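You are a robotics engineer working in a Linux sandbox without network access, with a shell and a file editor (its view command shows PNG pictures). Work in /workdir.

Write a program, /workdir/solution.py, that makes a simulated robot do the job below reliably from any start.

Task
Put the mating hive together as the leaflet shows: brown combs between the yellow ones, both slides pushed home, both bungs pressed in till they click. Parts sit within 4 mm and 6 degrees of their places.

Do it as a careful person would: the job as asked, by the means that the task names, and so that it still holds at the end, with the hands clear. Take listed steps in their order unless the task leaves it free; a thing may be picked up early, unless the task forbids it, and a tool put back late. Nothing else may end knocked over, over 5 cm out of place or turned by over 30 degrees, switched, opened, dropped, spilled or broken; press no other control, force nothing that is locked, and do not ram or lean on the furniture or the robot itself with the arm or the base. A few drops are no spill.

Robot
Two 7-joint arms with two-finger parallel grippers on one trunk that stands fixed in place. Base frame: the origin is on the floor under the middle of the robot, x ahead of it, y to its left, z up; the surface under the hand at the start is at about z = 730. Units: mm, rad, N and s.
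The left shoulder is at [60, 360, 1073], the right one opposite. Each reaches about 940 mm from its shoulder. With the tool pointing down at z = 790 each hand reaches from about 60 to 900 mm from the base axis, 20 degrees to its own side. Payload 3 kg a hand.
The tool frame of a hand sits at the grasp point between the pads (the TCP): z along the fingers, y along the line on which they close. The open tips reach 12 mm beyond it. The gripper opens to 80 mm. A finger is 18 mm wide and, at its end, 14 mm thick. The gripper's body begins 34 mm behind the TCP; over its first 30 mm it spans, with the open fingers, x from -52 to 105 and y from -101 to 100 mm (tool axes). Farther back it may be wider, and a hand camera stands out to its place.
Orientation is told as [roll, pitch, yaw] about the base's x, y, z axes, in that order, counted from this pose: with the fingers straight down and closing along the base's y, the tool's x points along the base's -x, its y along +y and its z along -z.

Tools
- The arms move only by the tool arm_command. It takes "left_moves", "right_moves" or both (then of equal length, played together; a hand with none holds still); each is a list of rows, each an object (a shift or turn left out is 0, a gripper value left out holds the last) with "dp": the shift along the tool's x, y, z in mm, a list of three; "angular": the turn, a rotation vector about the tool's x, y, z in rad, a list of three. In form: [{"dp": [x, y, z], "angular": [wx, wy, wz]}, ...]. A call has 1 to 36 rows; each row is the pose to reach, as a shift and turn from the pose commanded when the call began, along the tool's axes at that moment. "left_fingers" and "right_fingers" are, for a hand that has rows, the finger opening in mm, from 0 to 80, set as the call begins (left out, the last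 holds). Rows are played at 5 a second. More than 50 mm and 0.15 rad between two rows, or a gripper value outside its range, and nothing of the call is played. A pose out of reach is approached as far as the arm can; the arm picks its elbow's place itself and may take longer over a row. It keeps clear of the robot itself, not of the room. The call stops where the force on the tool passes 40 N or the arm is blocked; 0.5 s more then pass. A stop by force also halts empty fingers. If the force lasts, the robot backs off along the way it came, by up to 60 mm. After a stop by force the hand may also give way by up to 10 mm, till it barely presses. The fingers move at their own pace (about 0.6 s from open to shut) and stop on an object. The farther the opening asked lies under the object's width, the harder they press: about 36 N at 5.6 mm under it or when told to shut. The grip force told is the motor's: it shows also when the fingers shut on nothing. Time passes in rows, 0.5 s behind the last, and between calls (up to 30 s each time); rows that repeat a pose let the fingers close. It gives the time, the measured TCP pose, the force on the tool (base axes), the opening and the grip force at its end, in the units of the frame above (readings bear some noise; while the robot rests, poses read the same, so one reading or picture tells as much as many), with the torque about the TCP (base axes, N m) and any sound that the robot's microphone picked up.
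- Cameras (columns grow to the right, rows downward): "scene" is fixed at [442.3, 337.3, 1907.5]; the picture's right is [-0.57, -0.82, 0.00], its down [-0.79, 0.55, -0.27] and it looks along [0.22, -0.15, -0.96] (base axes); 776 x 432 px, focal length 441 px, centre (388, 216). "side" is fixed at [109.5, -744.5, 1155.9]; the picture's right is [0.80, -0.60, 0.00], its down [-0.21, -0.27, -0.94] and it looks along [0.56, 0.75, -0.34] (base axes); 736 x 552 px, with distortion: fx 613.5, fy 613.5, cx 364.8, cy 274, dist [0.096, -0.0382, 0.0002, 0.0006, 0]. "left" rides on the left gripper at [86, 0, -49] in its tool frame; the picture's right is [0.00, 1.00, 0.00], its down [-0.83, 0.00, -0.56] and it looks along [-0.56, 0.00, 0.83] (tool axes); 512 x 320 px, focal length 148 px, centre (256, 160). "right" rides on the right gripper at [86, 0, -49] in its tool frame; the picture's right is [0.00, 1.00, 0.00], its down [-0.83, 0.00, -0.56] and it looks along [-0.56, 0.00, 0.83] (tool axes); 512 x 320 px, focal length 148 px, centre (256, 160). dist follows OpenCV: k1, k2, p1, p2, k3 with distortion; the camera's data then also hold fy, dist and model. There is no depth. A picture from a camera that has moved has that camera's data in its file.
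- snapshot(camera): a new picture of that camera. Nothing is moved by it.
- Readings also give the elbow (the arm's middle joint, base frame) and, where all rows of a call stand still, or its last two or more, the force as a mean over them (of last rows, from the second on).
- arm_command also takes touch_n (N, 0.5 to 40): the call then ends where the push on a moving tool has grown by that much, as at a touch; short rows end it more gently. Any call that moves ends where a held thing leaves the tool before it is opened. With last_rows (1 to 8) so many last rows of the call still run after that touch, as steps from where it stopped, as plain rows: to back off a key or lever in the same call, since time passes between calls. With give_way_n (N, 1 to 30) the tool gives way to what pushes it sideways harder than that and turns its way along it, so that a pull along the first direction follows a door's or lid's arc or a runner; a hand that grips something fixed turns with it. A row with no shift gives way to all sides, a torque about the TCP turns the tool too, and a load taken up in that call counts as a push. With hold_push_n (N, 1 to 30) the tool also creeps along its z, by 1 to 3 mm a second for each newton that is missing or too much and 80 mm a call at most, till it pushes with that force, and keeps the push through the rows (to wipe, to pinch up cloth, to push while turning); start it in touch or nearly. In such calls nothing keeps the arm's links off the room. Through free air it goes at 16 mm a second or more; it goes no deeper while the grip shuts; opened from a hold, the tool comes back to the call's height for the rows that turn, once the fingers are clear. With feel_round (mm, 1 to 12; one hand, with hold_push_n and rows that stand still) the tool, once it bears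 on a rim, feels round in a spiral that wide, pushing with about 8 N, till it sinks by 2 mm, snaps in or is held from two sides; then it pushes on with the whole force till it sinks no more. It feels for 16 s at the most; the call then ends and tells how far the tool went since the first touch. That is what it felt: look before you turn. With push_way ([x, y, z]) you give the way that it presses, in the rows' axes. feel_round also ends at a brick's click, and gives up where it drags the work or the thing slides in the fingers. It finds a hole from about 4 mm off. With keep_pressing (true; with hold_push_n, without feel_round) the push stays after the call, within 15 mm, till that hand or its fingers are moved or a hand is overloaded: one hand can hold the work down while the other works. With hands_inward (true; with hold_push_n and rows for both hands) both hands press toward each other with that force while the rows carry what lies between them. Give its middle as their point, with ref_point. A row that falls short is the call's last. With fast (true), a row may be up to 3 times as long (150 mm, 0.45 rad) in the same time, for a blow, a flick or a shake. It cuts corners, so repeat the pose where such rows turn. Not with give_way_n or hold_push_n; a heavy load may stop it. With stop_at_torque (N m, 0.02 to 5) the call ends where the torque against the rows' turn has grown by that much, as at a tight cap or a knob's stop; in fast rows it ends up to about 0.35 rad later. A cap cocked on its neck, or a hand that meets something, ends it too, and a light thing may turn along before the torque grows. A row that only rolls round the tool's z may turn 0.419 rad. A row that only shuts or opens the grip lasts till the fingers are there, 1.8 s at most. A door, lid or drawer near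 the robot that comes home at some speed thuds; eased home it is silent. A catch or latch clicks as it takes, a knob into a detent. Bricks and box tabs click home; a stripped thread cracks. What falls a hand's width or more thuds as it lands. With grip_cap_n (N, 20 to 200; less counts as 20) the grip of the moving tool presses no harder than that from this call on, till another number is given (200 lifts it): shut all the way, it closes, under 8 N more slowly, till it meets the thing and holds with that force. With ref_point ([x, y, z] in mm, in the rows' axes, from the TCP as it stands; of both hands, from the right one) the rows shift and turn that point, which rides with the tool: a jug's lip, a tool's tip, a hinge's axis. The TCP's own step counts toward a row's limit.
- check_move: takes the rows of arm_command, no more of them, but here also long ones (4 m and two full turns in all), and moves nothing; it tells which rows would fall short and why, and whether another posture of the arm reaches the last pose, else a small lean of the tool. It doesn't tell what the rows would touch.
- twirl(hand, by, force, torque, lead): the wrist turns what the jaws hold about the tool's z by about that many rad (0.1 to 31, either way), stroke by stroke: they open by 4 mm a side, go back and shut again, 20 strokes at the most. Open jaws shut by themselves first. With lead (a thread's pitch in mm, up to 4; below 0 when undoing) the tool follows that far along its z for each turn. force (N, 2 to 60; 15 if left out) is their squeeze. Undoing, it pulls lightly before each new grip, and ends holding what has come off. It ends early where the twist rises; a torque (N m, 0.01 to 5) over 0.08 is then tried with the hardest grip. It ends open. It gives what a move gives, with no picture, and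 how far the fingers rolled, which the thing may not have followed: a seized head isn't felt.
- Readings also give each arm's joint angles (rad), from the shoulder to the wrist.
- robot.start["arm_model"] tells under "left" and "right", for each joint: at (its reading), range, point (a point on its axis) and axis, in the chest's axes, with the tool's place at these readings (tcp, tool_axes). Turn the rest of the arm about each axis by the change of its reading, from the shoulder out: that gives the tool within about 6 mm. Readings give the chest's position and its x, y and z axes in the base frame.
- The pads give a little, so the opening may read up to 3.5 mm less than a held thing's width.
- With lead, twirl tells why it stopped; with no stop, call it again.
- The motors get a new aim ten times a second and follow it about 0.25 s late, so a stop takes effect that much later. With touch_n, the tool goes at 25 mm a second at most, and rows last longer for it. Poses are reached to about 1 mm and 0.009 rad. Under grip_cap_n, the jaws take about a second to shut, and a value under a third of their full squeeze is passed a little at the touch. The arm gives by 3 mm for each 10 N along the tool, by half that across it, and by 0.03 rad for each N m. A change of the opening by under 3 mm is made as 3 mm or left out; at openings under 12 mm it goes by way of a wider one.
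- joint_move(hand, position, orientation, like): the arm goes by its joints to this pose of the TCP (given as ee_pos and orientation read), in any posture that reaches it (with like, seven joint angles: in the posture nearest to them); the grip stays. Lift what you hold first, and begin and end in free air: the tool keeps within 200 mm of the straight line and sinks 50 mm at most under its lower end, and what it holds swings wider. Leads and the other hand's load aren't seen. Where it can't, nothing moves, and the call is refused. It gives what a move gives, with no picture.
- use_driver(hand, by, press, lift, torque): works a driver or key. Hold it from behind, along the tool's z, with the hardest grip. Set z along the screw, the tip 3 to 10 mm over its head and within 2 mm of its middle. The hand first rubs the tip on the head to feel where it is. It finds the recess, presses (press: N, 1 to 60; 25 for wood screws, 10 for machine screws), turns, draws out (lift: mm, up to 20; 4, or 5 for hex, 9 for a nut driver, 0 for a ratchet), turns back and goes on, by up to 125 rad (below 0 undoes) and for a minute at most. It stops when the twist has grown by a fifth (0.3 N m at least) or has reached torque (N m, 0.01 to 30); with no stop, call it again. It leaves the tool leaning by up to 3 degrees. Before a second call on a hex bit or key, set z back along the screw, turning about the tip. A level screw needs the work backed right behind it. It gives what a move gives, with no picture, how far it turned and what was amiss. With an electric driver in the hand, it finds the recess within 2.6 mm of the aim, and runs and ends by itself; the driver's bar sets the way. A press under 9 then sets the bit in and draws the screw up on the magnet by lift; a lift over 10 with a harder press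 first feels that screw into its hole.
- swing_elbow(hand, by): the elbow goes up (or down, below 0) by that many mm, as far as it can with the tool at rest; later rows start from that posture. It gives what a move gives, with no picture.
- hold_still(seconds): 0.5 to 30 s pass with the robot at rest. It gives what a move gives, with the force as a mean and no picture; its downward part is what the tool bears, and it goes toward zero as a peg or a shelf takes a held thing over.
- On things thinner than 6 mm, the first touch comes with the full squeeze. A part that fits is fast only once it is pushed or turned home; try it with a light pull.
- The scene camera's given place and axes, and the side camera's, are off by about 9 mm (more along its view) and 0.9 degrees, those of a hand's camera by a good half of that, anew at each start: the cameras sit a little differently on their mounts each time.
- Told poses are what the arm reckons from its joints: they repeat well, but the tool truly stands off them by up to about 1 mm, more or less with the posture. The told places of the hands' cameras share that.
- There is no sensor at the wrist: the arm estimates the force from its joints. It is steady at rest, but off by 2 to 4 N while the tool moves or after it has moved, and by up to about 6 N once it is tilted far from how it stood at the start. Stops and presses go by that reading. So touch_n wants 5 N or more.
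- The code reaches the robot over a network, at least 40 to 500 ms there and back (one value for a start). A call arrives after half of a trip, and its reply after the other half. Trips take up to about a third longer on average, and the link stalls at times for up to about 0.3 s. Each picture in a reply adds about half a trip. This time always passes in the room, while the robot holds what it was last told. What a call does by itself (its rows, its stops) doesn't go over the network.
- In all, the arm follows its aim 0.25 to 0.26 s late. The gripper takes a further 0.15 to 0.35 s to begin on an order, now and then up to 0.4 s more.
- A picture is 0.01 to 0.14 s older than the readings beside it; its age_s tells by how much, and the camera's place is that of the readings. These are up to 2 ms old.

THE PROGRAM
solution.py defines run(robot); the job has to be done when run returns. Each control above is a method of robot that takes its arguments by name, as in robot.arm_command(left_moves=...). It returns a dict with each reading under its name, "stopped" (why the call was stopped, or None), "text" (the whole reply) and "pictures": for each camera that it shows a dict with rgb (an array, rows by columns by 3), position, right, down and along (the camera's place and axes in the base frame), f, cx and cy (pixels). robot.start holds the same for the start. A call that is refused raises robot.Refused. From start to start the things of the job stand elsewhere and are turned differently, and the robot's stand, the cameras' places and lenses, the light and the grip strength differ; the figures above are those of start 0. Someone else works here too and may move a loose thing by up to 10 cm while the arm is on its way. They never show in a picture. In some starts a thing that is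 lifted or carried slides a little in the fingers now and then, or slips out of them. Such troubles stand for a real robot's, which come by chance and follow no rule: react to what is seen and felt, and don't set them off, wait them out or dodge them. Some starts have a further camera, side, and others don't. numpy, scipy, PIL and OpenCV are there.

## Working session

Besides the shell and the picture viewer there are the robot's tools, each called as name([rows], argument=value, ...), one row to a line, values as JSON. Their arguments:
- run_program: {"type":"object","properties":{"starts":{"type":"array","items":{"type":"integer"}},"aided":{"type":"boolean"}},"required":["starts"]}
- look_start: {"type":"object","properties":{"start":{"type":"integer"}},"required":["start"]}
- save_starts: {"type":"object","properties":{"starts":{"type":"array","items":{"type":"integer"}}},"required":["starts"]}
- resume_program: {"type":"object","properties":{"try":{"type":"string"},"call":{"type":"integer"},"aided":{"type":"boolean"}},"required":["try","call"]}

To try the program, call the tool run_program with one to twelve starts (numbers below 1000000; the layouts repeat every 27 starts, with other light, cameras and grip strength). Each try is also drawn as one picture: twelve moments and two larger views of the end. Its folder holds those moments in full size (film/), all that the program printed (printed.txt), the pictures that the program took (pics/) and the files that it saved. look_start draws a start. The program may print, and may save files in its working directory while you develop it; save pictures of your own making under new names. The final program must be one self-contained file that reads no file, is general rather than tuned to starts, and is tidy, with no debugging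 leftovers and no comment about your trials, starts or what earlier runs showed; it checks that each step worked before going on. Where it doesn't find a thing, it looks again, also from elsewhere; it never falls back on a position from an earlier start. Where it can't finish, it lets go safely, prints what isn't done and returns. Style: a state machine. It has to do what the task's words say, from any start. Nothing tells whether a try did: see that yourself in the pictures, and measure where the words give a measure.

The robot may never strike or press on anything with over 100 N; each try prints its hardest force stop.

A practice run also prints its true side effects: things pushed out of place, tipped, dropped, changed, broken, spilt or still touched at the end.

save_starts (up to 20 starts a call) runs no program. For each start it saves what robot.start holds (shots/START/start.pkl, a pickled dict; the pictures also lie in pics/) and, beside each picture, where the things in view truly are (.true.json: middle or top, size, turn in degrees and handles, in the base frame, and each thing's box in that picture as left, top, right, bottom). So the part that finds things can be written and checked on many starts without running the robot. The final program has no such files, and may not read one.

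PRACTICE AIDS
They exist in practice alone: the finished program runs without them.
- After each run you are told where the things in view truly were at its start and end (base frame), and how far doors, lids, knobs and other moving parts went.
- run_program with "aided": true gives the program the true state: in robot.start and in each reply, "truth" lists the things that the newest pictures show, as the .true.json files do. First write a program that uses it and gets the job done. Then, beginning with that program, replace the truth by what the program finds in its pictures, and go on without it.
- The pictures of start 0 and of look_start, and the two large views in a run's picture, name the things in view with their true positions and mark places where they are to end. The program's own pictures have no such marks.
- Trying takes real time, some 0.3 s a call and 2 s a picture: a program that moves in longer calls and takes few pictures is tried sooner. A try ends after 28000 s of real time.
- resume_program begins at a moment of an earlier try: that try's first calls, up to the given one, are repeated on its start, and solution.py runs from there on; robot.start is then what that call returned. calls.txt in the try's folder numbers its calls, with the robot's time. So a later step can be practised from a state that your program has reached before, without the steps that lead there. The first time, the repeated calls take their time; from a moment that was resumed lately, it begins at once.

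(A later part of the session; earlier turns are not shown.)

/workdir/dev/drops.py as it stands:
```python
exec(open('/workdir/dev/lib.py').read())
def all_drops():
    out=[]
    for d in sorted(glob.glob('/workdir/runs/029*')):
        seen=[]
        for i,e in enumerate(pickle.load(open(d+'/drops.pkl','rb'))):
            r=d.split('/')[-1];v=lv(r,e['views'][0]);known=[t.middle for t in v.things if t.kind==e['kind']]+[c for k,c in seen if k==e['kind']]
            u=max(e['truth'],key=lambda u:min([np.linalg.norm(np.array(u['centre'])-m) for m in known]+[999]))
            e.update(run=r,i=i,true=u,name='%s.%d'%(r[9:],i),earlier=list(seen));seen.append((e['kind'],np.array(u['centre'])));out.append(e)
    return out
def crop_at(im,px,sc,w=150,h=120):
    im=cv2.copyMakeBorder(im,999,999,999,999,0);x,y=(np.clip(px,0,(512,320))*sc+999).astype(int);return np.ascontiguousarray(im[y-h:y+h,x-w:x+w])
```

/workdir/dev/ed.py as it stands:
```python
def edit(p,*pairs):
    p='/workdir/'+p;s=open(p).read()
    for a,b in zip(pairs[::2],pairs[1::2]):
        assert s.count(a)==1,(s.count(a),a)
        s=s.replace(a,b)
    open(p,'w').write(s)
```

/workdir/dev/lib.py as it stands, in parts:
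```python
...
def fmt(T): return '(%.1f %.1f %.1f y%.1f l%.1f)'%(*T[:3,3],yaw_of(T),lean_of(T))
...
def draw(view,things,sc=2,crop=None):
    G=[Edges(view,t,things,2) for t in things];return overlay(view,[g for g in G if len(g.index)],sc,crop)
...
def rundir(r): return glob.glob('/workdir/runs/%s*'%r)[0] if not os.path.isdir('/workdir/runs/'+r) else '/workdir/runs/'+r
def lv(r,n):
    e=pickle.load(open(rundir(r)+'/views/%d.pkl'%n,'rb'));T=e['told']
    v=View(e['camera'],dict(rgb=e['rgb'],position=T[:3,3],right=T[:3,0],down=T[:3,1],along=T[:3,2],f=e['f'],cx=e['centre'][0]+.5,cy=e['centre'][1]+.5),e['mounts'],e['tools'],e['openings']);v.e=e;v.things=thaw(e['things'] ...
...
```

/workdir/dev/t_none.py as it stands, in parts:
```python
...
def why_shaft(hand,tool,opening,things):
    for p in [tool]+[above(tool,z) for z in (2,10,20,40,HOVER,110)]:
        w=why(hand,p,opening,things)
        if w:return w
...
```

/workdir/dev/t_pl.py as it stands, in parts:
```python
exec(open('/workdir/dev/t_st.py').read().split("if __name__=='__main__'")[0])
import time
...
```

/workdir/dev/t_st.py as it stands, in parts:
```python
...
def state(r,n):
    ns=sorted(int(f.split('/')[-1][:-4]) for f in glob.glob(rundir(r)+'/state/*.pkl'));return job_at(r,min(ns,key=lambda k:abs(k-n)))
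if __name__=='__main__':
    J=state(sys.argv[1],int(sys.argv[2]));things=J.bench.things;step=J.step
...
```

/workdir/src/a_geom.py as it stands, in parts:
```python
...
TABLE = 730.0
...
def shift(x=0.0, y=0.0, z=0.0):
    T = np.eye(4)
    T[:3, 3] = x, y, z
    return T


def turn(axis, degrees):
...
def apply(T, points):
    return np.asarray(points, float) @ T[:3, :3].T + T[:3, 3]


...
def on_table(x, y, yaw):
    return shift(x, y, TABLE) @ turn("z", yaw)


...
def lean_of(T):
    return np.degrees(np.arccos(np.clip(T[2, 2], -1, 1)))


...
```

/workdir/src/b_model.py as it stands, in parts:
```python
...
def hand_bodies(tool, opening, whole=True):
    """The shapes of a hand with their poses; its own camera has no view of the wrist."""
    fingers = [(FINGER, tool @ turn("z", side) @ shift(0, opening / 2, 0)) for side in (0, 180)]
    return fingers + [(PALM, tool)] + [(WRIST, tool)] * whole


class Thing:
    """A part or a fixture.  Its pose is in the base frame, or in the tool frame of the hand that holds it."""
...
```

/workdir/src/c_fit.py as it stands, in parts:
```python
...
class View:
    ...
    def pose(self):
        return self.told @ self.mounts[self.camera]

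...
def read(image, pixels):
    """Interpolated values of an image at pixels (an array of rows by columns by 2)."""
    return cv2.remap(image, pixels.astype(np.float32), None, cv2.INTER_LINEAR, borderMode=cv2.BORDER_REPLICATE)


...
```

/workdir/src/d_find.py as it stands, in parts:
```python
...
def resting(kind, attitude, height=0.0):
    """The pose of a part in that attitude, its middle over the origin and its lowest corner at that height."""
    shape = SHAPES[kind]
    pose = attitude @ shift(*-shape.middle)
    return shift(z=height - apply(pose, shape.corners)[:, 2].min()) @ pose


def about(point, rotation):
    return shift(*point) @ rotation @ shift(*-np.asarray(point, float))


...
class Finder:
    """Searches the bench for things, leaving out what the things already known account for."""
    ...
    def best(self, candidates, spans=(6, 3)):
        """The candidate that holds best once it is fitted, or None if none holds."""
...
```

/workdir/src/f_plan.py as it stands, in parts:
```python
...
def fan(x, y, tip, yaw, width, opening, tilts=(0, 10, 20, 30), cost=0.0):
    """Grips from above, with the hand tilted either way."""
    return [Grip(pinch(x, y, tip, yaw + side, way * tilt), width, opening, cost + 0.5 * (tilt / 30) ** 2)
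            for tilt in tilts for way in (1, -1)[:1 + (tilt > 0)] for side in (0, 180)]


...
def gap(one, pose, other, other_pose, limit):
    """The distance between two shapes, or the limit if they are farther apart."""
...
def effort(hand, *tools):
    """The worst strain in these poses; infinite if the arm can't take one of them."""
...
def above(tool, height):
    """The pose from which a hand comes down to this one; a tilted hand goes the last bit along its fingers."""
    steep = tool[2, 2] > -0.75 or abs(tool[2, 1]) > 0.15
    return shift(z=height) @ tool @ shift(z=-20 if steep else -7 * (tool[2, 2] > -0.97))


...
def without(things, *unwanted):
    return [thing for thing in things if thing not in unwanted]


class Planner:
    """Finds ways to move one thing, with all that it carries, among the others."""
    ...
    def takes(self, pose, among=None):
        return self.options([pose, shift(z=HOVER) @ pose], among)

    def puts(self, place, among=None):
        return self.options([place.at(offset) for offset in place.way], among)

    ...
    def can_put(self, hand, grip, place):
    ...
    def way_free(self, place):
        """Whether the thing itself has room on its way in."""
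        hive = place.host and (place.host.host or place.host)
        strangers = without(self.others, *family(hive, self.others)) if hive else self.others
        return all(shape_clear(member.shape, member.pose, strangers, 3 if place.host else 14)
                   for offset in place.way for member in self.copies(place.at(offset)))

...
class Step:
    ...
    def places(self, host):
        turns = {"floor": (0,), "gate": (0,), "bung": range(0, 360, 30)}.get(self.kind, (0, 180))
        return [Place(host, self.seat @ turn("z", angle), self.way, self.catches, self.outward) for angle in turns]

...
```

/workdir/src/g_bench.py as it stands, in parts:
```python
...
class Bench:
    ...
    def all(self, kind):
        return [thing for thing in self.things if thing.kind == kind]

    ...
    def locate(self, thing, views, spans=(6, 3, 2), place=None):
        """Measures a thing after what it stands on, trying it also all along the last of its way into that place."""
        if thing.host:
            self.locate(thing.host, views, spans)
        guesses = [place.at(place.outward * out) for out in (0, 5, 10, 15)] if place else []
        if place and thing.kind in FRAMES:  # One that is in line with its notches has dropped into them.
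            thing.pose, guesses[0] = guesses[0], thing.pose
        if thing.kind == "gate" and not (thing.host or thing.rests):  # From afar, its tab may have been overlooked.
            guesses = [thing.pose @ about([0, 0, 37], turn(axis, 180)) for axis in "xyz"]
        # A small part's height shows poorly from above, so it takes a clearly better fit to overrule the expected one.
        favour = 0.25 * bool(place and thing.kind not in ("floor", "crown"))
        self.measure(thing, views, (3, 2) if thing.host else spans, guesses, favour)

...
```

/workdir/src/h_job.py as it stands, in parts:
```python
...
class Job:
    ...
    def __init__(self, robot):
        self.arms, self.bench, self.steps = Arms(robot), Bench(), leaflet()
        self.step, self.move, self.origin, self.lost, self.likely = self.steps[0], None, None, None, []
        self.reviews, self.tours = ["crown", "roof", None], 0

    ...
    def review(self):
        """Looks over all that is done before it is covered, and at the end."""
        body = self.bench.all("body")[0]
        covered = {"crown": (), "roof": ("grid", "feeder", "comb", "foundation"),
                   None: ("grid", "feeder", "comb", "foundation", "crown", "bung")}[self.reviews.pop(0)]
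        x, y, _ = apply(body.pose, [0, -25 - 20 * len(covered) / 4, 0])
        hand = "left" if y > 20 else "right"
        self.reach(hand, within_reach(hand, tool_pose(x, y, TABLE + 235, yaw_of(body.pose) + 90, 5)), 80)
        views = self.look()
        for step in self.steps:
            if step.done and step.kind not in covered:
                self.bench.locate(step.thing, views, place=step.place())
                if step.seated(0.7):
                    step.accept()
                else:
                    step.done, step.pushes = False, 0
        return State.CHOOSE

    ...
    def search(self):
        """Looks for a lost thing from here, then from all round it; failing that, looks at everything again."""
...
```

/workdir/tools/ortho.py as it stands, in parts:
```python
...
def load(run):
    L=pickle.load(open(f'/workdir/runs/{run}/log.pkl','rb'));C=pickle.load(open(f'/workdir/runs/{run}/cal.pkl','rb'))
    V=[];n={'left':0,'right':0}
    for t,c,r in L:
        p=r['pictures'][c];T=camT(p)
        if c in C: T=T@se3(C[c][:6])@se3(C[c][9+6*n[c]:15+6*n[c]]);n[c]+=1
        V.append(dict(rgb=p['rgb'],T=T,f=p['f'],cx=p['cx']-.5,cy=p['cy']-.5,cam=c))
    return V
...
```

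```bash
cd /workdir && python - <<'E'
exec(open('dev/ed.py').read())
edit('src/h_job.py','''        """Looks over all that is done before it is covered, and at the end."""
        body = self.bench.all("body")[0]
        covered = {"crown": (), "roof": ("grid", "feeder", "comb", "foundation"),
                   None: ("grid", "feeder", "comb", "foundation", "crown", "bung")}[self.reviews.pop(0)]
        x, y, _ = apply(body.pose, [0, -25 - 20 * len(covered) / 4, 0])
''','''        """Looks over the parts that later work can shift, before the roof goes on and at the end."""
        body, kinds = self.bench.all("body")[0], ("floor", "crown" if self.reviews.pop(0) else "roof")
        x, y, _ = apply(body.pose, [0, -50, 0])
''','step.done and step.kind not in covered','step.done and step.kind in kinds','["crown", "roof", None], 0','["roof", None], 0')
edit('src/g_bench.py','''            guesses = [thing.pose @ about([0, 0, 37], turn(axis, 180)) for axis in "xyz"]
''','''            flipped = (thing.pose @ about([0, 0, 37], turn(axis, 180)) for axis in "xyz")
            guesses = [pose for pose in flipped if apply(pose, thing.shape.corners)[:, 2].min() > TABLE - 5]
''')
E
grep -n "gate" runs/033_start111/log.txt | head -20 | cut -c1-220; dev/lg 033_start111 85 40 | cut -c1-200; sed -n 1,233p src/d_find.py
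```

```text
28:    gate (625.7 -175.2 730.3 y-96.9 l43.8) m0.61 w0.52 p0.89 err[ 0.8 13.1 13.4] yaw-96/83 tilt42
136:   plan gate left (625.7 -175.2 730.3 y-96.9 l43.8) -> (837.7 131.2 746.5 y-90.0 l0.0) grip [-18.   0.  67.] tilt 55
140:   see v[106, 107] gate m0.60 w0.55 n127 g1.1 d[ -2.  -14.7 -15.9] 177.2deg err[-1.2 -1.6 -2.4] yaw83/83 tilt42
144:   TRUE [('gate', [623.0, -206.0, 751.0], 83.0, 42)]
150:   TRUE [('gate', [623.0, -206.0, 751.0], 83.0, 42)]
171:   see v[114, 116] gate m0.65 w0.55 n242 g2.0 d[0.5 0.2 1. ] 2.7deg err[-0.7 -1.4 -1.5] yaw84/83 tilt42
RELEASE [floor slide] #92 245s cpu28
     #93 247s l 4r {fingers: 45.0} [726.1, -7.1, 755.9] F[0.5, 1.3, -0.1] op44.6  
     #94 249s l 7r  [723.8, -7.3, 807.0] F[1.1, 1.3, -0.7] op44.6  
PLAN [floor slide] #94 249s cpu28
PUSH [floor slide] #94 249s cpu28
     #96 253s l 4r {fingers: 0.0} [696.7, -7.9, 810.6] F[1.4, 0.9, 0.6] op0.0  
   see v[97, 98] body m0.70 w0.66 n237 g1.4 d[ 0.9 -0.1  0. ] 0.1deg err[-0.8 -0.2  0.5] yaw-90/-90 tilt0
   see v[97, 98] floor m0.76 w0.61 n194 g1.2 d[-1.4 -0.1 -0.4] 0.8deg err[-0.1  0.3  0.1] yaw-90/-90 tilt0
   miss floor out 15.5 aside 0.8 deg 0.6 False
     #99 258s l 14r {touch_n: 9} [698.5, -7.8, 758.4] F[1.6, 0.4, 0.7] op0.0  
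     #100 262s l 17r {touch_n: 12} [725.2, -7.8, 757.9] F[-1.9, 0.9, 0.5] op0.0  
     #101 266s l 11r  [712.3, -7.3, 810.4] F[0.9, 1.5, -1.9] op0.0  
CHECK [floor slide] #101 266s cpu28
   see v[102, 103] body m0.67 w0.62 n301 g1.4 d[ 2.4  0.2 -0. ] 0.0deg err[-0.4 -0.   0.5] yaw-90/-90 tilt0
   see v[102, 103] floor m0.74 w0.61 n212 g1.1 d[-0.2 -0.1 -0.4] 0.8deg err[ 0.8  0.1 -0.1] yaw-89/-90 tilt0
   miss floor out 0.0 aside 1.1 deg 0.8 True
   miss floor out 0.0 aside 1.1 deg 0.8 True
CHOOSE [floor slide] #103 266s cpu28
PLAN [entrance slide] #103 266s cpu28
   plan gate left (625.7 -175.2 730.3 y-96.9 l43.8) -> (837.7 131.2 746.5 y-90.0 l0.0) grip [-18.   0.  67.] tilt 55
APPROACH [entrance slide] #103 266s cpu28
     #105 274s l 21r {fingers: 34.0} [622.6, -208.1, 861.5] F[-0.7, 0.6, -0.5] op34.0  
   see v[106, 107] gate m0.60 w0.55 n127 g1.1 d[ -2.  -14.7 -15.9] 177.2deg err[-1.2 -1.6 -2.4] yaw83/83 tilt42
PLAN [entrance slide] #107 274s cpu28
entrance slide: no way to do it
RECOVER [entrance slide] #107 274s cpu64
   TRUE [(gate, [623.0, -206.0, 751.0], 83.0, 42)]
     #109 309s l 8r  [622.4, -208.2, 931.6] F[1.6, -0.9, -0.9] op34.0  
CHOOSE [entrance slide] #109 309s cpu64
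PLAN [entrance slide] #109 309s cpu64
entrance slide: no way to do it
RECOVER [entrance slide] #109 309s cpu99
   TRUE [(gate, [623.0, -206.0, 751.0], 83.0, 42)]
     #111 342s l 8r  [622.4, -207.6, 1002.0] F[2.5, -0.5, -1.0] op34.0  
SEARCH [entrance slide] #111 342s cpu99
   see v[133, 125] roof m0.75 w0.70 n1111 g2.0 d[ 0.2 -0.2  0. ] 0.1deg err[ 0.2 -1.4 -0.3] yaw114/115 tilt0
   see v[118, 125] body m0.68 w0.66 n1609 g1.9 d[-0.7 -0.5 -0. ] 0.1deg err[-1.1 -0.5  0.5] yaw-90/-90 tilt0
   see v[114, 125] crown m0.81 w0.76 n609 g2.4 d[ 0.2  0.2 -0. ] 0.0deg err[-0.1  0.2  0. ] yaw-91/-91 tilt0
   see v[125, 127] rack m0.65 w0.52 n1386 g1.8 d[-0.3  0.1  0. ] 0.0deg err[-1.1 -0.6  0.2] yaw90/-89 tilt0
   see v[114, 116] block m0.70 w0.68 n446 g2.1 d[ 0.8  0.2 -0. ] 0.0deg err[-1.3 -0.8 -0.2] yaw-93/-93 tilt0


# ------------------------------------------------------------------- finding

CELL = 4.0
MAP_X, MAP_Y = np.arange(440, 1240, CELL), np.arange(-800, 800, CELL)
TELLING = [COLOURS.index(name) for name in ("blue", "red", "green", "white", "wood", "brown")]
# The paints by which each kind is found, the main one first.
LOOKS = {"body": ("blue",), "roof": ("red", "blue", "wood"), "gate": ("red",), "grid": ("green",), "floor": ("white", "wood"),
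         "feeder": ("white",), "leaflet": ("white",), "crown": ("wood",), "foundation": ("wood", "yellow"),
         "comb": ("brown", "wax"), "bung": ("cork",)}
HALF_TURN = turn("z", 180)
GATE_RESTS = (90.0, -69.0)


def resting(kind, attitude, height=0.0):
    """The pose of a part in that attitude, its middle over the origin and its lowest corner at that height."""
    shape = SHAPES[kind]
    pose = attitude @ shift(*-shape.middle)
    return shift(z=height - apply(pose, shape.corners)[:, 2].min()) @ pose


def about(point, rotation):
    return shift(*point) @ rotation @ shift(*-np.asarray(point, float))


def loose(thing):
    """The prior for a thing that may have shifted on what it stands on."""
    if thing.rests:
        return stiffness(thing.pose, (10, 10, 0.05), (0.03, 0.03, 5))
    if thing.host:
        return stiffness(thing.pose, (2, 2, 1), 1.5)
    return stiffness(thing.pose, (8, 8, 4), 8)


def paint_match(thing, views, things):
    """The share of a thing's visible faces that show their paint, each paint counting alike."""
    shape, tally = thing.shape, np.zeros((len(COLOURS), 2))
    for view in views:
        pose, eye = view.place(thing), view.pose[:3, 3]
        points, normals = apply(pose, shape.skin), shape.skin_normals @ pose[:3, :3].T
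        pixels, inside = view.project(points)
        inside &= (normals * unit(eye - points)).sum(1) > 0.25
        inside &= np.isin(shape.skin_colours, TELLING) & (
            (shape.skin_colours != COLOURS.index("wood")) | (normals[:, 2] > 0.5))
        index = np.flatnonzero(inside)
        index = index[view.cast(things, pixels[index])[0] > np.linalg.norm(points[index] - eye, axis=1) - 1]
        for colour in np.unique(shape.skin_colours[index]):
            mine = pixels[index[shape.skin_colours[index] == colour]]
            tally[colour] += read(view.paints[colour], mine[None]).sum(), len(mine)
    weight = np.minimum(tally[:, 1], 10)
    return float((weight @ (tally[:, 0] / np.maximum(tally[:, 1], 1)) + 0.5) / (weight.sum() + 1))


def credit(thing):
    """How well the pictures bear a fitted thing out."""
    return (thing.match + thing.weakest) * thing.paint ** 0.5 * thing.seen ** 0.15 * (1 + 0.1 * thing.rests) if thing else 0


def nearest_views(views, thing, count):
    """The views that show the thing from nearest."""
    def remoteness(view):
        middle = apply(view.place(thing), thing.shape.middle)
        return np.linalg.norm(view.pose[:3, 3] - middle) / view.f + 10 * (not view.project(middle)[1])

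    return sorted(views, key=remoteness)[:count]


class Finder:
    """Searches the bench for things, leaving out what the things already known account for."""

    def __init__(self, views, known=()):
        self.views, self.known, self.layers = views, [], {}
        self.open = [view.masks[0].copy() for view in views]
        for thing in known:
            self.account_for(thing)

    def account_for(self, thing):
        self.known.append(thing)
        self.layers = {}
        for view, mask in zip(self.views, self.open):
            for corners in thing.shape.solids:
                points = apply(view.place(thing), corners)
                if apply(inverse(view.pose), points)[:, 2].min() > 5:
                    outline = cv2.convexHull(np.clip(view.project(points)[0], -9999, 9999).round().astype(np.int32))
                    cv2.fillConvexPoly(mask, outline, 0)
                    cv2.polylines(mask, [outline], True, 0, 3)

    def _sample(self, channel, height, cell=CELL, fill=1):
        """One channel of every view on a level plane, with gaps up to fill px closed, and how much each view counts."""
        axes = [np.arange(axis[0], axis[-1] + CELL, cell) for axis in (MAP_X, MAP_Y)]
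        grid = np.stack(np.meshgrid(*axes, [TABLE + height], indexing="ij"), -1)[:, :, 0]
        for view, mask in zip(self.views, self.open):
            pixels, inside = view.project(grid)
            way = view.pose[:3, 3] - grid
            steepness = way[..., 2] ** 2 / np.einsum("ijk,ijk->ij", way, way)
            image = cv2.morphologyEx(view.paints[channel], cv2.MORPH_CLOSE, np.ones((fill, fill)))
            yield read(image, pixels), read(mask, pixels) * inside * steepness ** 2

    def _layer(self, colour, height, fill):
        step = 8 if fill == 1 else 16
        key = colour, step * round(height / step), CELL, fill
        if key not in self.layers:
            samples = list(self._sample(*key))
            layer = sum(value * weight for value, weight in samples) / (sum(weight for _, weight in samples) + 0.02)
            self.layers[key] = np.pad(layer.astype(np.float32), 70)
        return self.layers[key]

    @staticmethod
    def _template(shape, rest, colour):
        """Points that should show the paint (weight over zero), and points round them that shouldn't."""
        def topmost(points):
            ways = unit(points - [0, 0, 1e4])
            reach, face = shape.cast(apply(inverse(rest), [0, 0, 1e4]), ways @ rest[:3, :3])
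            return 1e4 + reach * ways[:, 2], np.where(np.isfinite(reach), shape.colours[shape.owner[face]], -1)

        points = apply(rest, shape.skin)
        on_top = (shape.skin_normals @ rest[2, :3] > 0.3) & (topmost(points)[0] < points[:, 2] + 1)
        groups = [(points[on_top & (shape.skin_colours == colour)], 1.0)]
        if COLOURS[colour] != "wood":
            groups.append((points[shape.skin_colours == colour], 1.0))
        template = []
        for inner, weight in groups:
            outer = np.vstack([inner + step for step in ((11, 0, 0), (-11, 0, 0), (0, 11, 0), (0, -11, 0))])
            outer = outer[(topmost(outer)[1] != colour) | (topmost(outer)[0] < outer[:, 2] - 50)]
            for group, sign in ((inner, 1), (outer, -0.8)):
                group = group[np.random.default_rng(0).permutation(len(group))[:60]]
                template += [(*point, sign / len(group) / len(groups)) for point in group]
        return np.array(template)

    def guesses(self, kind, rest, near=None, count=2):
        """The poses, with their scores, at which the thing's main paint shows best."""
        colour = COLOURS.index(LOOKS[kind][0])
        template = self._template(SHAPES[kind], rest, colour)
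        layers = [self._layer(colour, z, 21 if kind == "leaflet" else 1) for z in template[:, 2]]
        radius = np.hypot(template[:, 0], template[:, 1]).max()
        yaws = np.linspace(-180, 180, 4 * int(np.clip(radius / 6, 6, 24)), endpoint=False)
        scores = np.zeros((len(yaws), len(MAP_X), len(MAP_Y)), np.float32)
        for score, yaw in zip(scores, yaws):
            cells = np.round(apply(turn("z", yaw), template[:, :3])[:, :2] / CELL).astype(int) + 70
            for (i, j), layer, weight in zip(cells, layers, template[:, 3].astype(np.float32)):
                score += weight * layer[i:i + len(MAP_X), j:j + len(MAP_Y)]
        if near is not None:
            scores[:, np.hypot(MAP_X[:, None] - near[0], MAP_Y - near[1]) > near[2]] = -1
        found = []
        for _ in range(count):
            k, i, j = np.unravel_index(scores.argmax(), scores.shape)
            found.append((float(scores[k, i, j]), on_table(MAP_X[i], MAP_Y[j], yaws[k]) @ rest))
            scores[abs(wrap(yaws - yaws[k])) < 40, max(i - 6, 0):i + 7, max(j - 6, 0):j + 7] = -1
        return found

    def discs(self, height, count=6):
        """Where a bung's head at that height shows best: a disc that is brighter than its rim all round."""
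        total, weights = 0, 0
        ways = [(np.cos(a), np.sin(a)) for a in np.arange(12) * np.pi / 6]
        corks = self._sample(COLOURS.index("cork"), height, 2.0)
        for (bright, weight), (cork, _) in zip(self._sample(len(PAINTS), height, 2.0), corks):
            bright = cv2.GaussianBlur(bright, (0, 0), 0.8)
            rim = sum(np.tanh((np.roll(bright, (round(6.5 * c), round(6.5 * s)), (0, 1))
                               - np.roll(bright, (round(10.5 * c), round(10.5 * s)), (0, 1))) / 0.08) for c, s in ways)
            weight = cv2.erode(weight, np.ones((17, 17)))
            total, weights = total + weight * rim / 12 * np.minimum(3 * cv2.blur(cork, (9, 9)), 1), weights + weight
        score = total / (weights + 0.3)
        found = []
        for _ in range(count):
            i, j = np.unravel_index(score.argmax(), score.shape)
            found.append((float(score[i, j]), on_table(MAP_X[0] + 2 * i, MAP_Y[0] + 2 * j, 0)))
            score[max(i - 12, 0):i + 13, max(j - 12, 0):j + 13] = -1
        return found

    def best(self, candidates, spans=(6, 3)):
        """The candidate that holds best once it is fitted, or None if none holds."""
        for thing in candidates:
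            views = nearest_views(self.views, thing, 5)
            fit({thing: loose(thing)}, views, self.known + [thing], spans)
            thing.paint = paint_match(thing, views, self.known + [thing])
        return max((thing for thing in candidates if thing.match > 0.3 and thing.paint + thing.weakest > 0.65),
                   default=None, key=credit)

    def candidates(self, kind, attitude=np.eye(4), height=0.0, near=None, count=2):
        """Things of that kind and attitude, at the places where their paint shows best."""
        guesses = self.guesses(kind, resting(kind, attitude, height), near, count)
        return [Thing(kind, pose, rests=height == 0) for score, pose in guesses if score > max(0.6 * guesses[0][0], 0.08)]

    def find(self, kind, near=None):
        """One thing of that kind that isn't known yet, or None."""
        if kind == "bung":
            spots = [pose for score, pose in self.discs(22.7) if score > 0.5]
            return self.best([Thing(kind, pose, rests=True) for pose in spots
                              if near is None or np.hypot(*(pose[:2, 3] - near[:2])) < near[2]][:3], spans=(3, 2))
        if kind in ("rack", "block"):
            guest, slots = ("foundation", RACK_SLOTS) if kind == "rack" else ("grid", BLOCK_SLOTS)
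            guests = self.candidates(guest, height=slots[0][2, 3], near=near, count=2)
            return self.best([Thing(kind, guest.pose @ inverse(slot), rests=True) for guest in guests for slot in slots],
                             spans=(8, 5, 3))
        if kind == "gate":
            found = [thing for angle in GATE_RESTS for thing in self.candidates(kind, turn("y", angle), near=near)]
            found += [thing for angle in (-45, 45) for thing in self.candidates(kind, turn("y", angle), 0.5, near, 1)]
            found = [Thing(kind, about(thing.middle, turn("z", angle)) @ thing.pose, thing.rests)
                     for thing in found for angle in (0, 90, 180, 270)]
            return self.best(found + self.slotted(kind), spans=(5, 3, 2))
        if kind == "grid":
            return self.best(self.slotted(kind))
        found = self.candidates(kind, near=near, count=3 if kind in ("leaflet", "feeder") else 2)
        if kind == "body":
            found += [Thing(kind, thing.pose @ HALF_TURN, rests=True) for thing in found]
        return self.best(found, spans=(12, 6, 3) if kind == "leaflet" else (6, 4, 2))

    def slotted(self, kind):
        """Candidates for a thin part that stands in the slotted block."""
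        return [Thing(kind, block.pose @ slot @ flip, host=block) for block in self.known if block.kind == "block"
                for slot in BLOCK_SLOTS for flip in (np.eye(4), HALF_TURN)[:1 + (kind == "gate")]]

    def frames(self, rack):
        """The five frames in the rack: the two palest are the yellow ones."""
        frames = [Thing("foundation", rack.pose @ slot, host=rack) for slot in RACK_SLOTS]
        frames.sort(key=lambda one: paint_match(one, nearest_views(self.views, one, 4), self.known + [one]))
        return [Thing("comb", one.pose, host=rack) for one in frames[:3]] + frames[3:]


def identify(views):
    """All the things that these views of the whole bench show; they also calibrate the hand cameras."""
    large = ("roof", "body", "floor", "crown")
    for kinds in (large, large + ("rack", "block", "grid", "gate", "leaflet", "feeder", "bung", "bung")):
        finder = Finder(views)
        for kind in kinds:
            thing = finder.find(kind)
            if thing:
                for found in (finder.frames(thing) if kind == "rack" else []) + [thing]:
                    finder.account_for(found)
        standing = [thing for thing in finder.known if thing.kind in large + ("feeder", "rack", "block")]
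        fit({thing: loose(thing) for thing in standing}, views, finder.known, (6, 4, 2) if kinds is large else (3, 2), HANDS)
    return finder.known
```

```bash
cd /workdir && grep -n "crown board" runs/033_start117/log.txt | head -30; sed -n '/def why/,/if __name/p' dev/t_none.py; cat > dev/t_e.py <<'E'
exec(open('/workdir/dev/t_st.py').read().split("if __name__=='__main__'")[0])
J=state('033_start117',294);things=J.bench.things;step=J.step
t=J.bench.all('crown')[0];P=Planner(t,things);places=step.places(J.bench.all('body')[0])
for u in things:print(u.kind,fmt(u.pose))
print('takes',[(round(c,2),h,g.width,int(180-lean_of(g.pose)),why_shaft(h,t.pose@g.pose,g.opening,things)) for c,h,g in P.takes(t.pose)])
for pl in places:
    print('way',P.way_free(pl),[(round(c,2),h,g.width,int(180-lean_of(g.pose)),P.can_put(h,g,pl)) for c,h,g in P.puts(pl)])
    print('both',[(round(c,2),h,g.width,int(180-lean_of(g.pose)),P.can_put(h,g,pl)) for c,h,g in P.puts(pl,P.takes(t.pose))])
E
OMP_NUM_THREADS=1 python dev/t_e.py
```

```text
444:PLAN [crown board] #294 543s cpu47
445:crown board: no way to do it
446:RECOVER [crown board] #294 543s cpu100
448:CHOOSE [crown board] #295 543s cpu100
449:PLAN [crown board] #295 543s cpu100
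450:crown board: no way to do it
451:RECOVER [crown board] #295 543s cpu151
453:SEARCH [crown board] #296 543s cpu151
485:CHOOSE [crown board] #320 648s cpu156
486:PLAN [crown board] #320 648s cpu156
488:APPROACH [crown board] #320 648s cpu156
491:GRIP [crown board] #323 657s cpu156
496:CARRY [crown board] #327 664s cpu156
499:INSERT [crown board] #329 671s cpu156
510:RELEASE [crown board] #339 679s cpu157
513:CHECK [crown board] #341 684s cpu157
518:CHOOSE [crown board] #343 684s cpu157
def why(hand,tool,opening,things):
    for shape,pose in hand_bodies(tool,opening):
        room=.5 if shape is FINGER else 3;nm={id(FINGER):'finger',id(PALM):'palm',id(WRIST):'wrist'}[id(shape)]
        if apply(pose,shape.corners)[:,2].min()<TABLE+room:return nm+'-table'
        for t in things:
            if gap(shape,pose,t.shape,t.pose,room)<room:return nm+'-'+t.kind
    return None if hand_clear(hand,tool,opening,things) else 'arm'
def why_shaft(hand,tool,opening,things):
    for p in [tool]+[above(tool,z) for z in (2,10,20,40,HOVER,110)]:
        w=why(hand,p,opening,things)
        if w:return w
if __name__=='__main__':
roof (904.4 -436.4 730.0 y-89.6 l0.0)
body (730.3 -69.7 730.0 y-90.5 l0.0)
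floor (661.3 -69.1 738.7 y-90.5 l0.0)
crown (799.9 262.7 730.0 y90.8 l0.0)
comb (730.6 -36.2 759.0 y89.5 l0.0)
comb (730.8 -1.2 759.0 y89.5 l0.0)
comb (730.3 -71.2 759.0 y89.5 l0.0)
foundation (730.0 -106.2 759.0 y89.5 l0.0)
foundation (731.1 33.8 759.0 y89.5 l0.0)
rack (623.7 251.5 730.0 y100.9 l0.1)
block (640.7 -327.8 730.0 y-95.9 l0.0)
grid (729.8 -131.2 747.0 y-90.5 l0.0)
gate (731.4 69.3 746.5 y-90.5 l0.0)
leaflet (1045.0 365.7 729.0 y-167.6 l0.0)
feeder (729.5 -165.2 747.0 y-90.5 l0.0)
bung (758.1 -546.4 730.0 y-0.0 l0.0)
bung (598.1 -558.7 730.0 y0.1 l0.0)
takes [(0.0, 'left', 14.6, 0, 'palm-rack'), (0.06, 'left', 14.6, 10, 'palm-rack'), (0.06, 'left', 14.6, 10, 'palm-rack'), (0.14, 'left', 14.6, 10, 'palm-rack'), (0.2, 'left', 54, 0, 'wrist-rack'), (0.2, 'left', 54, 0, 'wrist-leaflet'), (0.22, 'left', 14.6, 19, 'palm-leaflet'), (0.22, 'left', 14.6, 19, 'palm-leaflet'), (0.23, 'left', 14.6, 19, 'palm-rack'), (0.28, 'left', 54, 10, 'wrist-leaflet'), (0.28, 'left', 54, 10, 'wrist-rack'), (0.37, 'left', 14.6, 0, 'palm-rack'), (0.5, 'left', 14.6, 30, 'palm-leaflet'), (0.5, 'left', 14.6, 29, 'palm-leaflet'), (0.73, 'left', 14.6, 29, 'palm-rack'), (0.8, 'left', 54, 10, 'wrist-leaflet'), (0.81, 'left', 54, 10, 'wrist-leaflet'), (1.03, 'left', 54, 19, 'wrist-leaflet'), (1.03, 'left', 54, 19, 'wrist-rack')]
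way True [(0.0, 'right', 14.6, 0, True), (0.06, 'right', 14.6, 10, True), (0.06, 'right', 14.6, 10, True), (0.18, 'left', 14.6, 10, True), (0.2, 'right', 54, 0, True), (0.2, 'right', 54, 0, True), (0.22, 'left', 14.6, 19, True), (0.22, 'right', 14.6, 19, True), (0.22, 'right', 14.6, 19, True), (0.26, 'left', 54, 10, True), (0.26, 'left', 54, 10, True), (0.26, 'right', 54, 10, True), (0.26, 'right', 54, 10, True), (0.26, 'right', 54, 10, True), (0.26, 'right', 54, 10, True), (0.42, 'left', 54, 19, True), (0.42, 'left', 54, 19, True), (0.45, 'right', 14.6, 19, True), (0.5, 'left', 14.6, 30, True), (0.5, 'right', 14.6, 30, True), (0.51, 'right', 14.6, 29, True), (0.53, 'right', 54, 19, True), (0.53, 'right', 54, 19, True), (0.75, 'right', 14.6, 10, True), (0.75, 'right', 14.6, 29, True), (0.77, 'left', 54, 30, True), (0.77, 'left', 54, 29, True), (0.78, 'left', 14.6, 29, True), (0.93, 'left', 14.6, 0, True), (1.13, 'left', 54, 0, True), (1.13, 'left', 54, 0, True), (1.23, 'right', 54, 29, True), (1.23, 'right', 54, 30, True)]
both [(0.78, 'left', 14.6, 29, True), (0.8, 'left', 54, 10, True), (0.81, 'left', 54, 10, True), (0.93, 'left', 14.6, 0, True), (1.13, 'left', 54, 0, True), (1.13, 'left', 54, 0, True)]
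way True [(0.0, 'right', 14.6, 0, True), (0.06, 'right', 14.6, 10, True), (0.06, 'right', 14.6, 10, True), (0.18, 'left', 14.6, 10, True), (0.2, 'right', 54, 0, True), (0.2, 'right', 54, 0, True), (0.22, 'left', 14.6, 19, True), (0.22, 'right', 14.6, 19, True), (0.22, 'right', 14.6, 19, True), (0.26, 'left', 54, 10, True), (0.26, 'left', 54, 10, True), (0.26, 'right', 54, 10, True), (0.26, 'right', 54, 10, True), (0.26, 'right', 54, 10, True), (0.26, 'right', 54, 10, True), (0.42, 'left', 54, 19, True), (0.42, 'left', 54, 19, True), (0.45, 'right', 14.6, 19, True), (0.5, 'left', 14.6, 30, True), (0.5, 'right', 14.6, 30, True), (0.51, 'right', 14.6, 29, True), (0.53, 'right', 54, 19, True), (0.53, 'right', 54, 19, True), (0.75, 'right', 14.6, 10, True), (0.75, 'right', 14.6, 29, True), (0.77, 'left', 54, 30, True), (0.77, 'left', 54, 29, True), (0.78, 'left', 14.6, 29, True), (0.93, 'left', 14.6, 0, True), (1.13, 'left', 54, 0, True), (1.13, 'left', 54, 0, True), (1.23, 'right', 54, 30, True), (1.23, 'right', 54, 29, True)]
both [(0.18, 'left', 14.6, 10, True), (0.22, 'left', 14.6, 19, True), (0.28, 'left', 54, 10, True), (0.28, 'left', 54, 10, True), (0.5, 'left', 14.6, 30, True), (0.78, 'left', 14.6, 29, True), (0.93, 'left', 14.6, 0, True), (1.03, 'left', 54, 19, True), (1.03, 'left', 54, 19, True), (1.13, 'left', 54, 0, True), (1.13, 'left', 54, 0, True)]
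```

```bash
cd /workdir && cat > dev/t_e.py <<'E'
exec(open('/workdir/dev/t_st.py').read().split("if __name__=='__main__'")[0])
np.set_printoptions(precision=1)
for r,n in (('033_start117',294),('033_start117',320)):
  J=state(r,n);things=J.bench.things;step=J.step
  t=J.bench.all('crown')[0];P=Planner(t,things);places=step.places(J.bench.all('body')[0])
  print([(u.kind,fmt(u.pose)) for u in things if u.kind in('rack','leaflet','crown')])
  def room(tool,op):
    return min((gap(s,p,u.shape,u.pose,30),u.kind) for T in [tool]+[above(tool,z) for z in (2,10,20,40,70,110)] for s,p in hand_bodies(T,op)[2:] for u in P.others)
  out=[]
  for yaw,w,op,offs in ((0,14.6,40,(-16,0,16)),(90,54,78,(-4,0,4))):
    for o in offs:
      for g in fan(o*(yaw==0),o*(yaw==90),11.5,yaw,w,op,(0,5,10,15,20,25,30,38)):
        e=effort('left',t.pose@g.pose,shift(z=70)@t.pose@g.pose)
        if e<9: out.append((room(t.pose@g.pose,op),w,o,int(180.5-lean_of(g.pose)),round(e,2),(t.pose@g.pose)[:2,0],(t.pose@g.pose)[:2,2]))
  for x in sorted(out,key=lambda x:-x[0][0])[:10]:print(x)
E
OMP_NUM_THREADS=1 python dev/t_e.py; grep -h "leaflet (" runs/0[23]*_start{9,36,63,90,117}/log.txt 2>/dev/null; python - <<'E'
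import json,glob
for f in sorted(glob.glob('/workdir/shots/9/pics/*.true.json'))[:1]:
    print([t for t in json.load(open(f))['things'] if 'leaf' in t['name'] or 'stand' in t['name']],set(t['name'] for t in json.load(open(f))['things']))
E
```

```text
[('crown', '(799.9 262.7 730.0 y90.8 l0.0)'), ('rack', '(623.7 251.5 730.0 y100.9 l0.1)'), ('leaflet', '(1045.0 365.7 729.0 y-167.6 l0.0)')]
((np.float64(-2.921340729228291), 'rack'), 54, 0, 0, 0.0, array([-1., -0.]), array([0., 0.]))
((np.float64(-3.992321352062831), 'rack'), 54, -4, 5, 0.0, array([-1., -0.]), array([0.1, 0. ]))
((np.float64(-4.601536844232413), 'leaflet'), 54, 4, 5, 0.0, array([-1., -0.]), array([-0.1, -0. ]))
((np.float64(-5.985652333810577), 'leaflet'), 54, -4, 0, 0.0, array([-1., -0.]), array([0., 0.]))
((np.float64(-6.046566729846312), 'leaflet'), 54, 0, 5, 0.03, array([1., 0.]), array([-0.1, -0. ]))
((np.float64(-6.258193610120351), 'leaflet'), 54, 4, 10, 0.03, array([1., 0.]), array([0.2, 0. ]))
((np.float64(-6.2601111517660115), 'rack'), 54, -4, 10, 0.01, array([-1., -0.]), array([0.2, 0. ]))
((np.float64(-6.475282024348559), 'rack'), 54, 0, 5, 0.0, array([-1., -0.]), array([0.1, 0. ]))
((np.float64(-6.828101970925005), 'leaflet'), 54, -4, 15, 0.2, array([1., 0.]), array([0.3, 0. ]))
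((np.float64(-6.828101970925047), 'leaflet'), 54, 0, 15, 0.22, array([1., 0.]), array([0.3, 0. ]))
[('crown', '(800.1 262.8 730.0 y90.8 l0.0)'), ('rack', '(623.4 252.1 730.0 y100.9 l0.0)'), ('leaflet', '(960.1 131.9 729.0 y-78.3 l0.0)')]
((30, 'block'), 54, -4, 0, 0.0, array([1., 0.]), array([0., 0.]))
((30, 'block'), 54, -4, 5, 0.09, array([1., 0.]), array([-0.1, -0. ]))
((30, 'block'), 54, -4, 5, 0.0, array([1., 0.]), array([0.1, 0. ]))
((30, 'block'), 54, -4, 10, 0.77, array([1., 0.]), array([-0.2, -0. ]))
((30, 'block'), 54, -4, 10, 0.01, array([1., 0.]), array([0.2, 0. ]))
((30, 'block'), 54, 0, 0, 0.0, array([1., 0.]), array([0., 0.]))
((30, 'block'), 54, 0, 5, 0.03, array([1., 0.]), array([-0.1, -0. ]))
((30, 'block'), 54, 0, 5, 0.0, array([1., 0.]), array([0.1, 0. ]))
((30, 'block'), 54, 0, 10, 0.56, array([1., 0.]), array([-0.2, -0. ]))
((30, 'block'), 54, 0, 10, 0.02, array([1., 0.]), array([0.2, 0. ]))
    leaflet (1044.2 365.2 729.0 y-167.0 l0.0) m0.32 w0.25 p0.72 
    leaflet (1045.0 365.7 729.0 y-167.6 l0.0) m0.30 w0.25 p0.72 
[] {'crown board', 'frame rack', 'cork bung', 'floor slide', 'hive roof', 'foundation frame', 'entrance slide', 'comb frame', 'syrup feeder', 'slotted block', 'queen grid', 'hive body'}
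```

```bash
cd /workdir && python - <<'E'
import glob,re,collections
R=collections.defaultdict(list)
for f in sorted(glob.glob('runs/02[4-9]*/log.txt')+glob.glob('runs/03[0-3]*/log.txt')):
    s=int(re.search(r'start(\d+)',f)[1]);t=open(f).read()
    if 'SURVEY' not in t: continue
    m=re.search(r'    leaflet \((\S+) (\S+) \S+ y(\S+) l\S+ m(\S+) w(\S+) p(\S+)',t)
    R[s%27].append((f[5:-8],)+(m.groups() if m else ('none',)))
for k in sorted(R):
    print(k,' | '.join(' '.join(x) for x in R[k]))
E
ls runs/033_start117/views | sort -n | head -12
```

```text
0 024_start0 946.1 467.2 -86.6 0.66 0.46 0.77 | 032_start81 946.3 466.8 -86.6 0.66 0.47 0.78 | 033_start108 947.6 466.2 -86.5 0.65 0.49 0.79
1 026_start1 969.7 395.7 -96.2 0.71 0.58 0.77 | 028_start55 967.2 395.9 -96.4 0.65 0.49 0.78 | 033_start109 969.3 396.5 -96.1 0.71 0.57 0.76
2 026_start2 975.7 371.3 -91.7 0.69 0.53 0.79 | 028_start56 974.2 370.5 -91.8 0.66 0.47 0.80 | 032_start83 974.5 371.9 -91.6 0.68 0.51 0.78 | 033_start110 973.9 370.9 -91.6 0.67 0.50 0.79
3 026_start3 943.7 418.3 -91.8 0.64 0.47 0.79 | 028_start57 945.0 418.8 -91.7 0.67 0.50 0.78 | 033_start111 944.3 418.3 -91.7 0.65 0.47 0.78
4 029_start4 988.8 376.5 -85.3 0.68 0.46 0.77 | 030_start4 988.9 376.7 -85.2 0.68 0.47 0.77 | 032_start85 988.9 377.9 -85.1 0.66 0.47 0.77 | 033_start112 987.9 377.6 -85.0 0.67 0.43 0.79
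5 027_start5 962.3 299.1 -108.3 0.73 0.55 0.79 | 033_start113 961.5 299.1 -108.0 0.70 0.51 0.79
6 024_start6 945.3 265.7 -96.0 0.72 0.58 0.78 | 032_start87 945.0 265.5 -96.0 0.72 0.60 0.79 | 033_start114 944.9 263.8 -96.0 0.71 0.57 0.80
7 028_start61 990.4 407.2 -84.6 0.66 0.47 0.78 | 033_start115 990.7 407.7 -84.8 0.66 0.47 0.79
8 029_start8 990.7 327.8 -89.5 0.72 0.57 0.79 | 030_start8 990.9 327.6 -89.5 0.72 0.57 0.79 | 032_start89 991.8 326.9 -89.4 0.74 0.56 0.77 | 033_start116 990.4 328.6 -89.5 0.73 0.57 0.77
9 024_start9 1044.2 365.2 -167.0 0.32 0.25 0.72 | 033_start117 1045.0 365.7 -167.6 0.30 0.25 0.72
10 028_start64 944.8 453.0 -87.7 0.65 0.45 0.77 | 032_start91 946.3 451.6 -88.0 0.66 0.46 0.77 | 033_start118 944.9 452.6 -87.7 0.66 0.48 0.77
11 026_start11 928.1 478.1 -91.6 0.64 0.45 0.77 | 028_start65 927.4 478.9 -91.7 0.64 0.45 0.76 | 033_start119 927.5 478.6 -91.6 0.65 0.46 0.77
12 026_start12 997.3 280.5 -92.1 0.77 0.60 0.79 | 027_start12 997.4 280.4 -92.1 0.77 0.60 0.78
13 024_start13 966.6 366.8 -91.3 0.70 0.58 0.78
14 027_start14 971.4 382.1 -90.7 0.68 0.53 0.77
15 028_start69 969.2 295.3 -76.3 0.67 0.52 0.80
16 029_start16 995.9 340.8 -97.8 0.78 0.57 0.78 | 030_start16 995.9 340.9 -97.8 0.79 0.60 0.78
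17 026_start17 991.4 407.3 -96.0 0.70 0.56 0.78 | 028_start71 992.9 407.3 -96.1 0.71 0.51 0.78
18 028_start72 933.6 233.3 -86.5 0.71 0.55 0.77
19 029_start19 956.1 306.3 -91.1 0.73 0.60 0.78 | 030_start19 956.1 306.3 -91.1 0.73 0.60 0.78
20 029_start20 998.4 360.0 -93.5 0.75 0.59 0.75 | 031_start20 998.2 360.1 -93.4 0.75 0.58 0.75 | 032_start74 998.5 360.5 -93.4 0.73 0.58 0.78
21 027_start21 969.4 365.0 -89.3 0.68 0.51 0.77 | 028_start75 967.7 364.4 -89.3 0.70 0.49 0.79
22 031_start22 960.5 282.3 -91.8 0.76 0.56 0.78 | 032_start76 958.3 281.4 -91.9 0.73 0.61 0.80
23 032_start77 951.6 361.2 -90.6 0.70 0.51 0.77
24 029_start24 952.7 476.6 -98.4 0.66 0.47 0.79 | 031_start24 952.4 477.0 -98.4 0.66 0.47 0.79 | 032_start78 952.2 476.8 -98.3 0.66 0.47 0.78
25 032_start79 994.9 312.6 -86.6 0.73 0.55 0.80
26 032_start80 1043.4 280.0 -90.0 0.75 0.52 0.78
4.pkl
6.pkl
8.pkl
10.pkl
12.pkl
15.pkl
17.pkl
19.pkl
21.pkl
23.pkl
26.pkl
27.pkl
```

```bash
cd /workdir && cat > dev/t_e.py <<'E'
exec(open('/workdir/dev/t_st.py').read().split("if __name__=='__main__'")[0])
r='033_start117'
ns=[4,6,8,10,12,15,17,19,21,23]
V=[lv(r,n) for n in ns]
J=state(r,26);m=pickle.load(open(rundir(r)+'/views/26.pkl','rb'))['mounts']
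for v in V:v.mounts=m
th=J.bench.things
A=Thing('leaflet',on_table(960.1,131.9,-78.3)@shift(z=-1),True)
ims=[draw(v,without(th,*J.bench.all('leaflet'))+[A],1) for v in V[:6]]
cv2.imwrite('/workdir/v/a.png',np.vstack([np.hstack(ims[k:k+3]) for k in (0,3)]))
F=Finder(V,[t for t in th if t.kind not in('leaflet','feeder','bung')])
for s,p in F.guesses('leaflet',resting('leaflet',np.eye(4)),None,8):
    t=Thing('leaflet',p,True);F.best([t],(12,6,3));print(round(s,2),fmt(p),fmt(t.pose),t.match,t.weakest,t.paint,t.seen)
F.best([A],(12,6,3));print(fmt(A.pose),A.match,A.weakest,A.paint,A.seen)
E
OMP_NUM_THREADS=1 python dev/t_e.py
```

```text
0.55 (930.2 179.4 729.0 y-75.0 l0.0) (950.7 176.8 729.0 y-78.5 l0.0) 0.4102996477271865 0.12331331529009282 0.7314068698203546 683.0000000000001
0.55 (1031.4 373.8 729.0 y-165.0 l0.0) (1045.1 365.8 729.0 y-167.5 l0.0) 0.30530707174899596 0.25181762024677357 0.7220924409274989 631.0000000000001
0.53 (929.2 211.5 729.0 y-78.8 l0.0) (942.2 219.0 729.0 y-78.5 l0.0) 0.3735608708482715 0.07515152551828114 0.6856549732460199 661.9999999999999
0.52 (1063.4 377.8 729.0 y-165.0 l0.0) (1074.0 377.2 729.0 y-163.9 l0.0) 0.2792120541031362 0.2451623737366144 0.7367230225264468 644.0
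0.52 (938.2 151.4 729.0 y-75.0 l0.0) (959.6 133.9 729.0 y-78.5 l0.0) 0.6662301950078752 0.5267129426815265 0.7783225074828429 775.9999999999999
0.5 (925.2 239.5 729.0 y-78.8 l0.0) (938.5 236.7 729.0 y-78.6 l0.0) 0.4028059114292189 0.15041970934611898 0.666964972800948 669.0
0.49 (908.1 159.8 729.0 y-86.2 l0.0) (936.6 138.6 729.0 y-85.7 l0.0) 0.3580162480058576 0.238783295198236 0.7125451719784734 765.0
0.49 (1043.7 401.4 729.0 y-153.8 l0.0) (1060.9 392.5 729.0 y-155.0 l0.0) 0.23408306121956396 0.19730737594392034 0.709281834980965 706.9999999999998
(959.6 133.7 729.0 y-78.5 l0.0) 0.667823341288614 0.5247737261997614 0.7779773025898759 777.0
```

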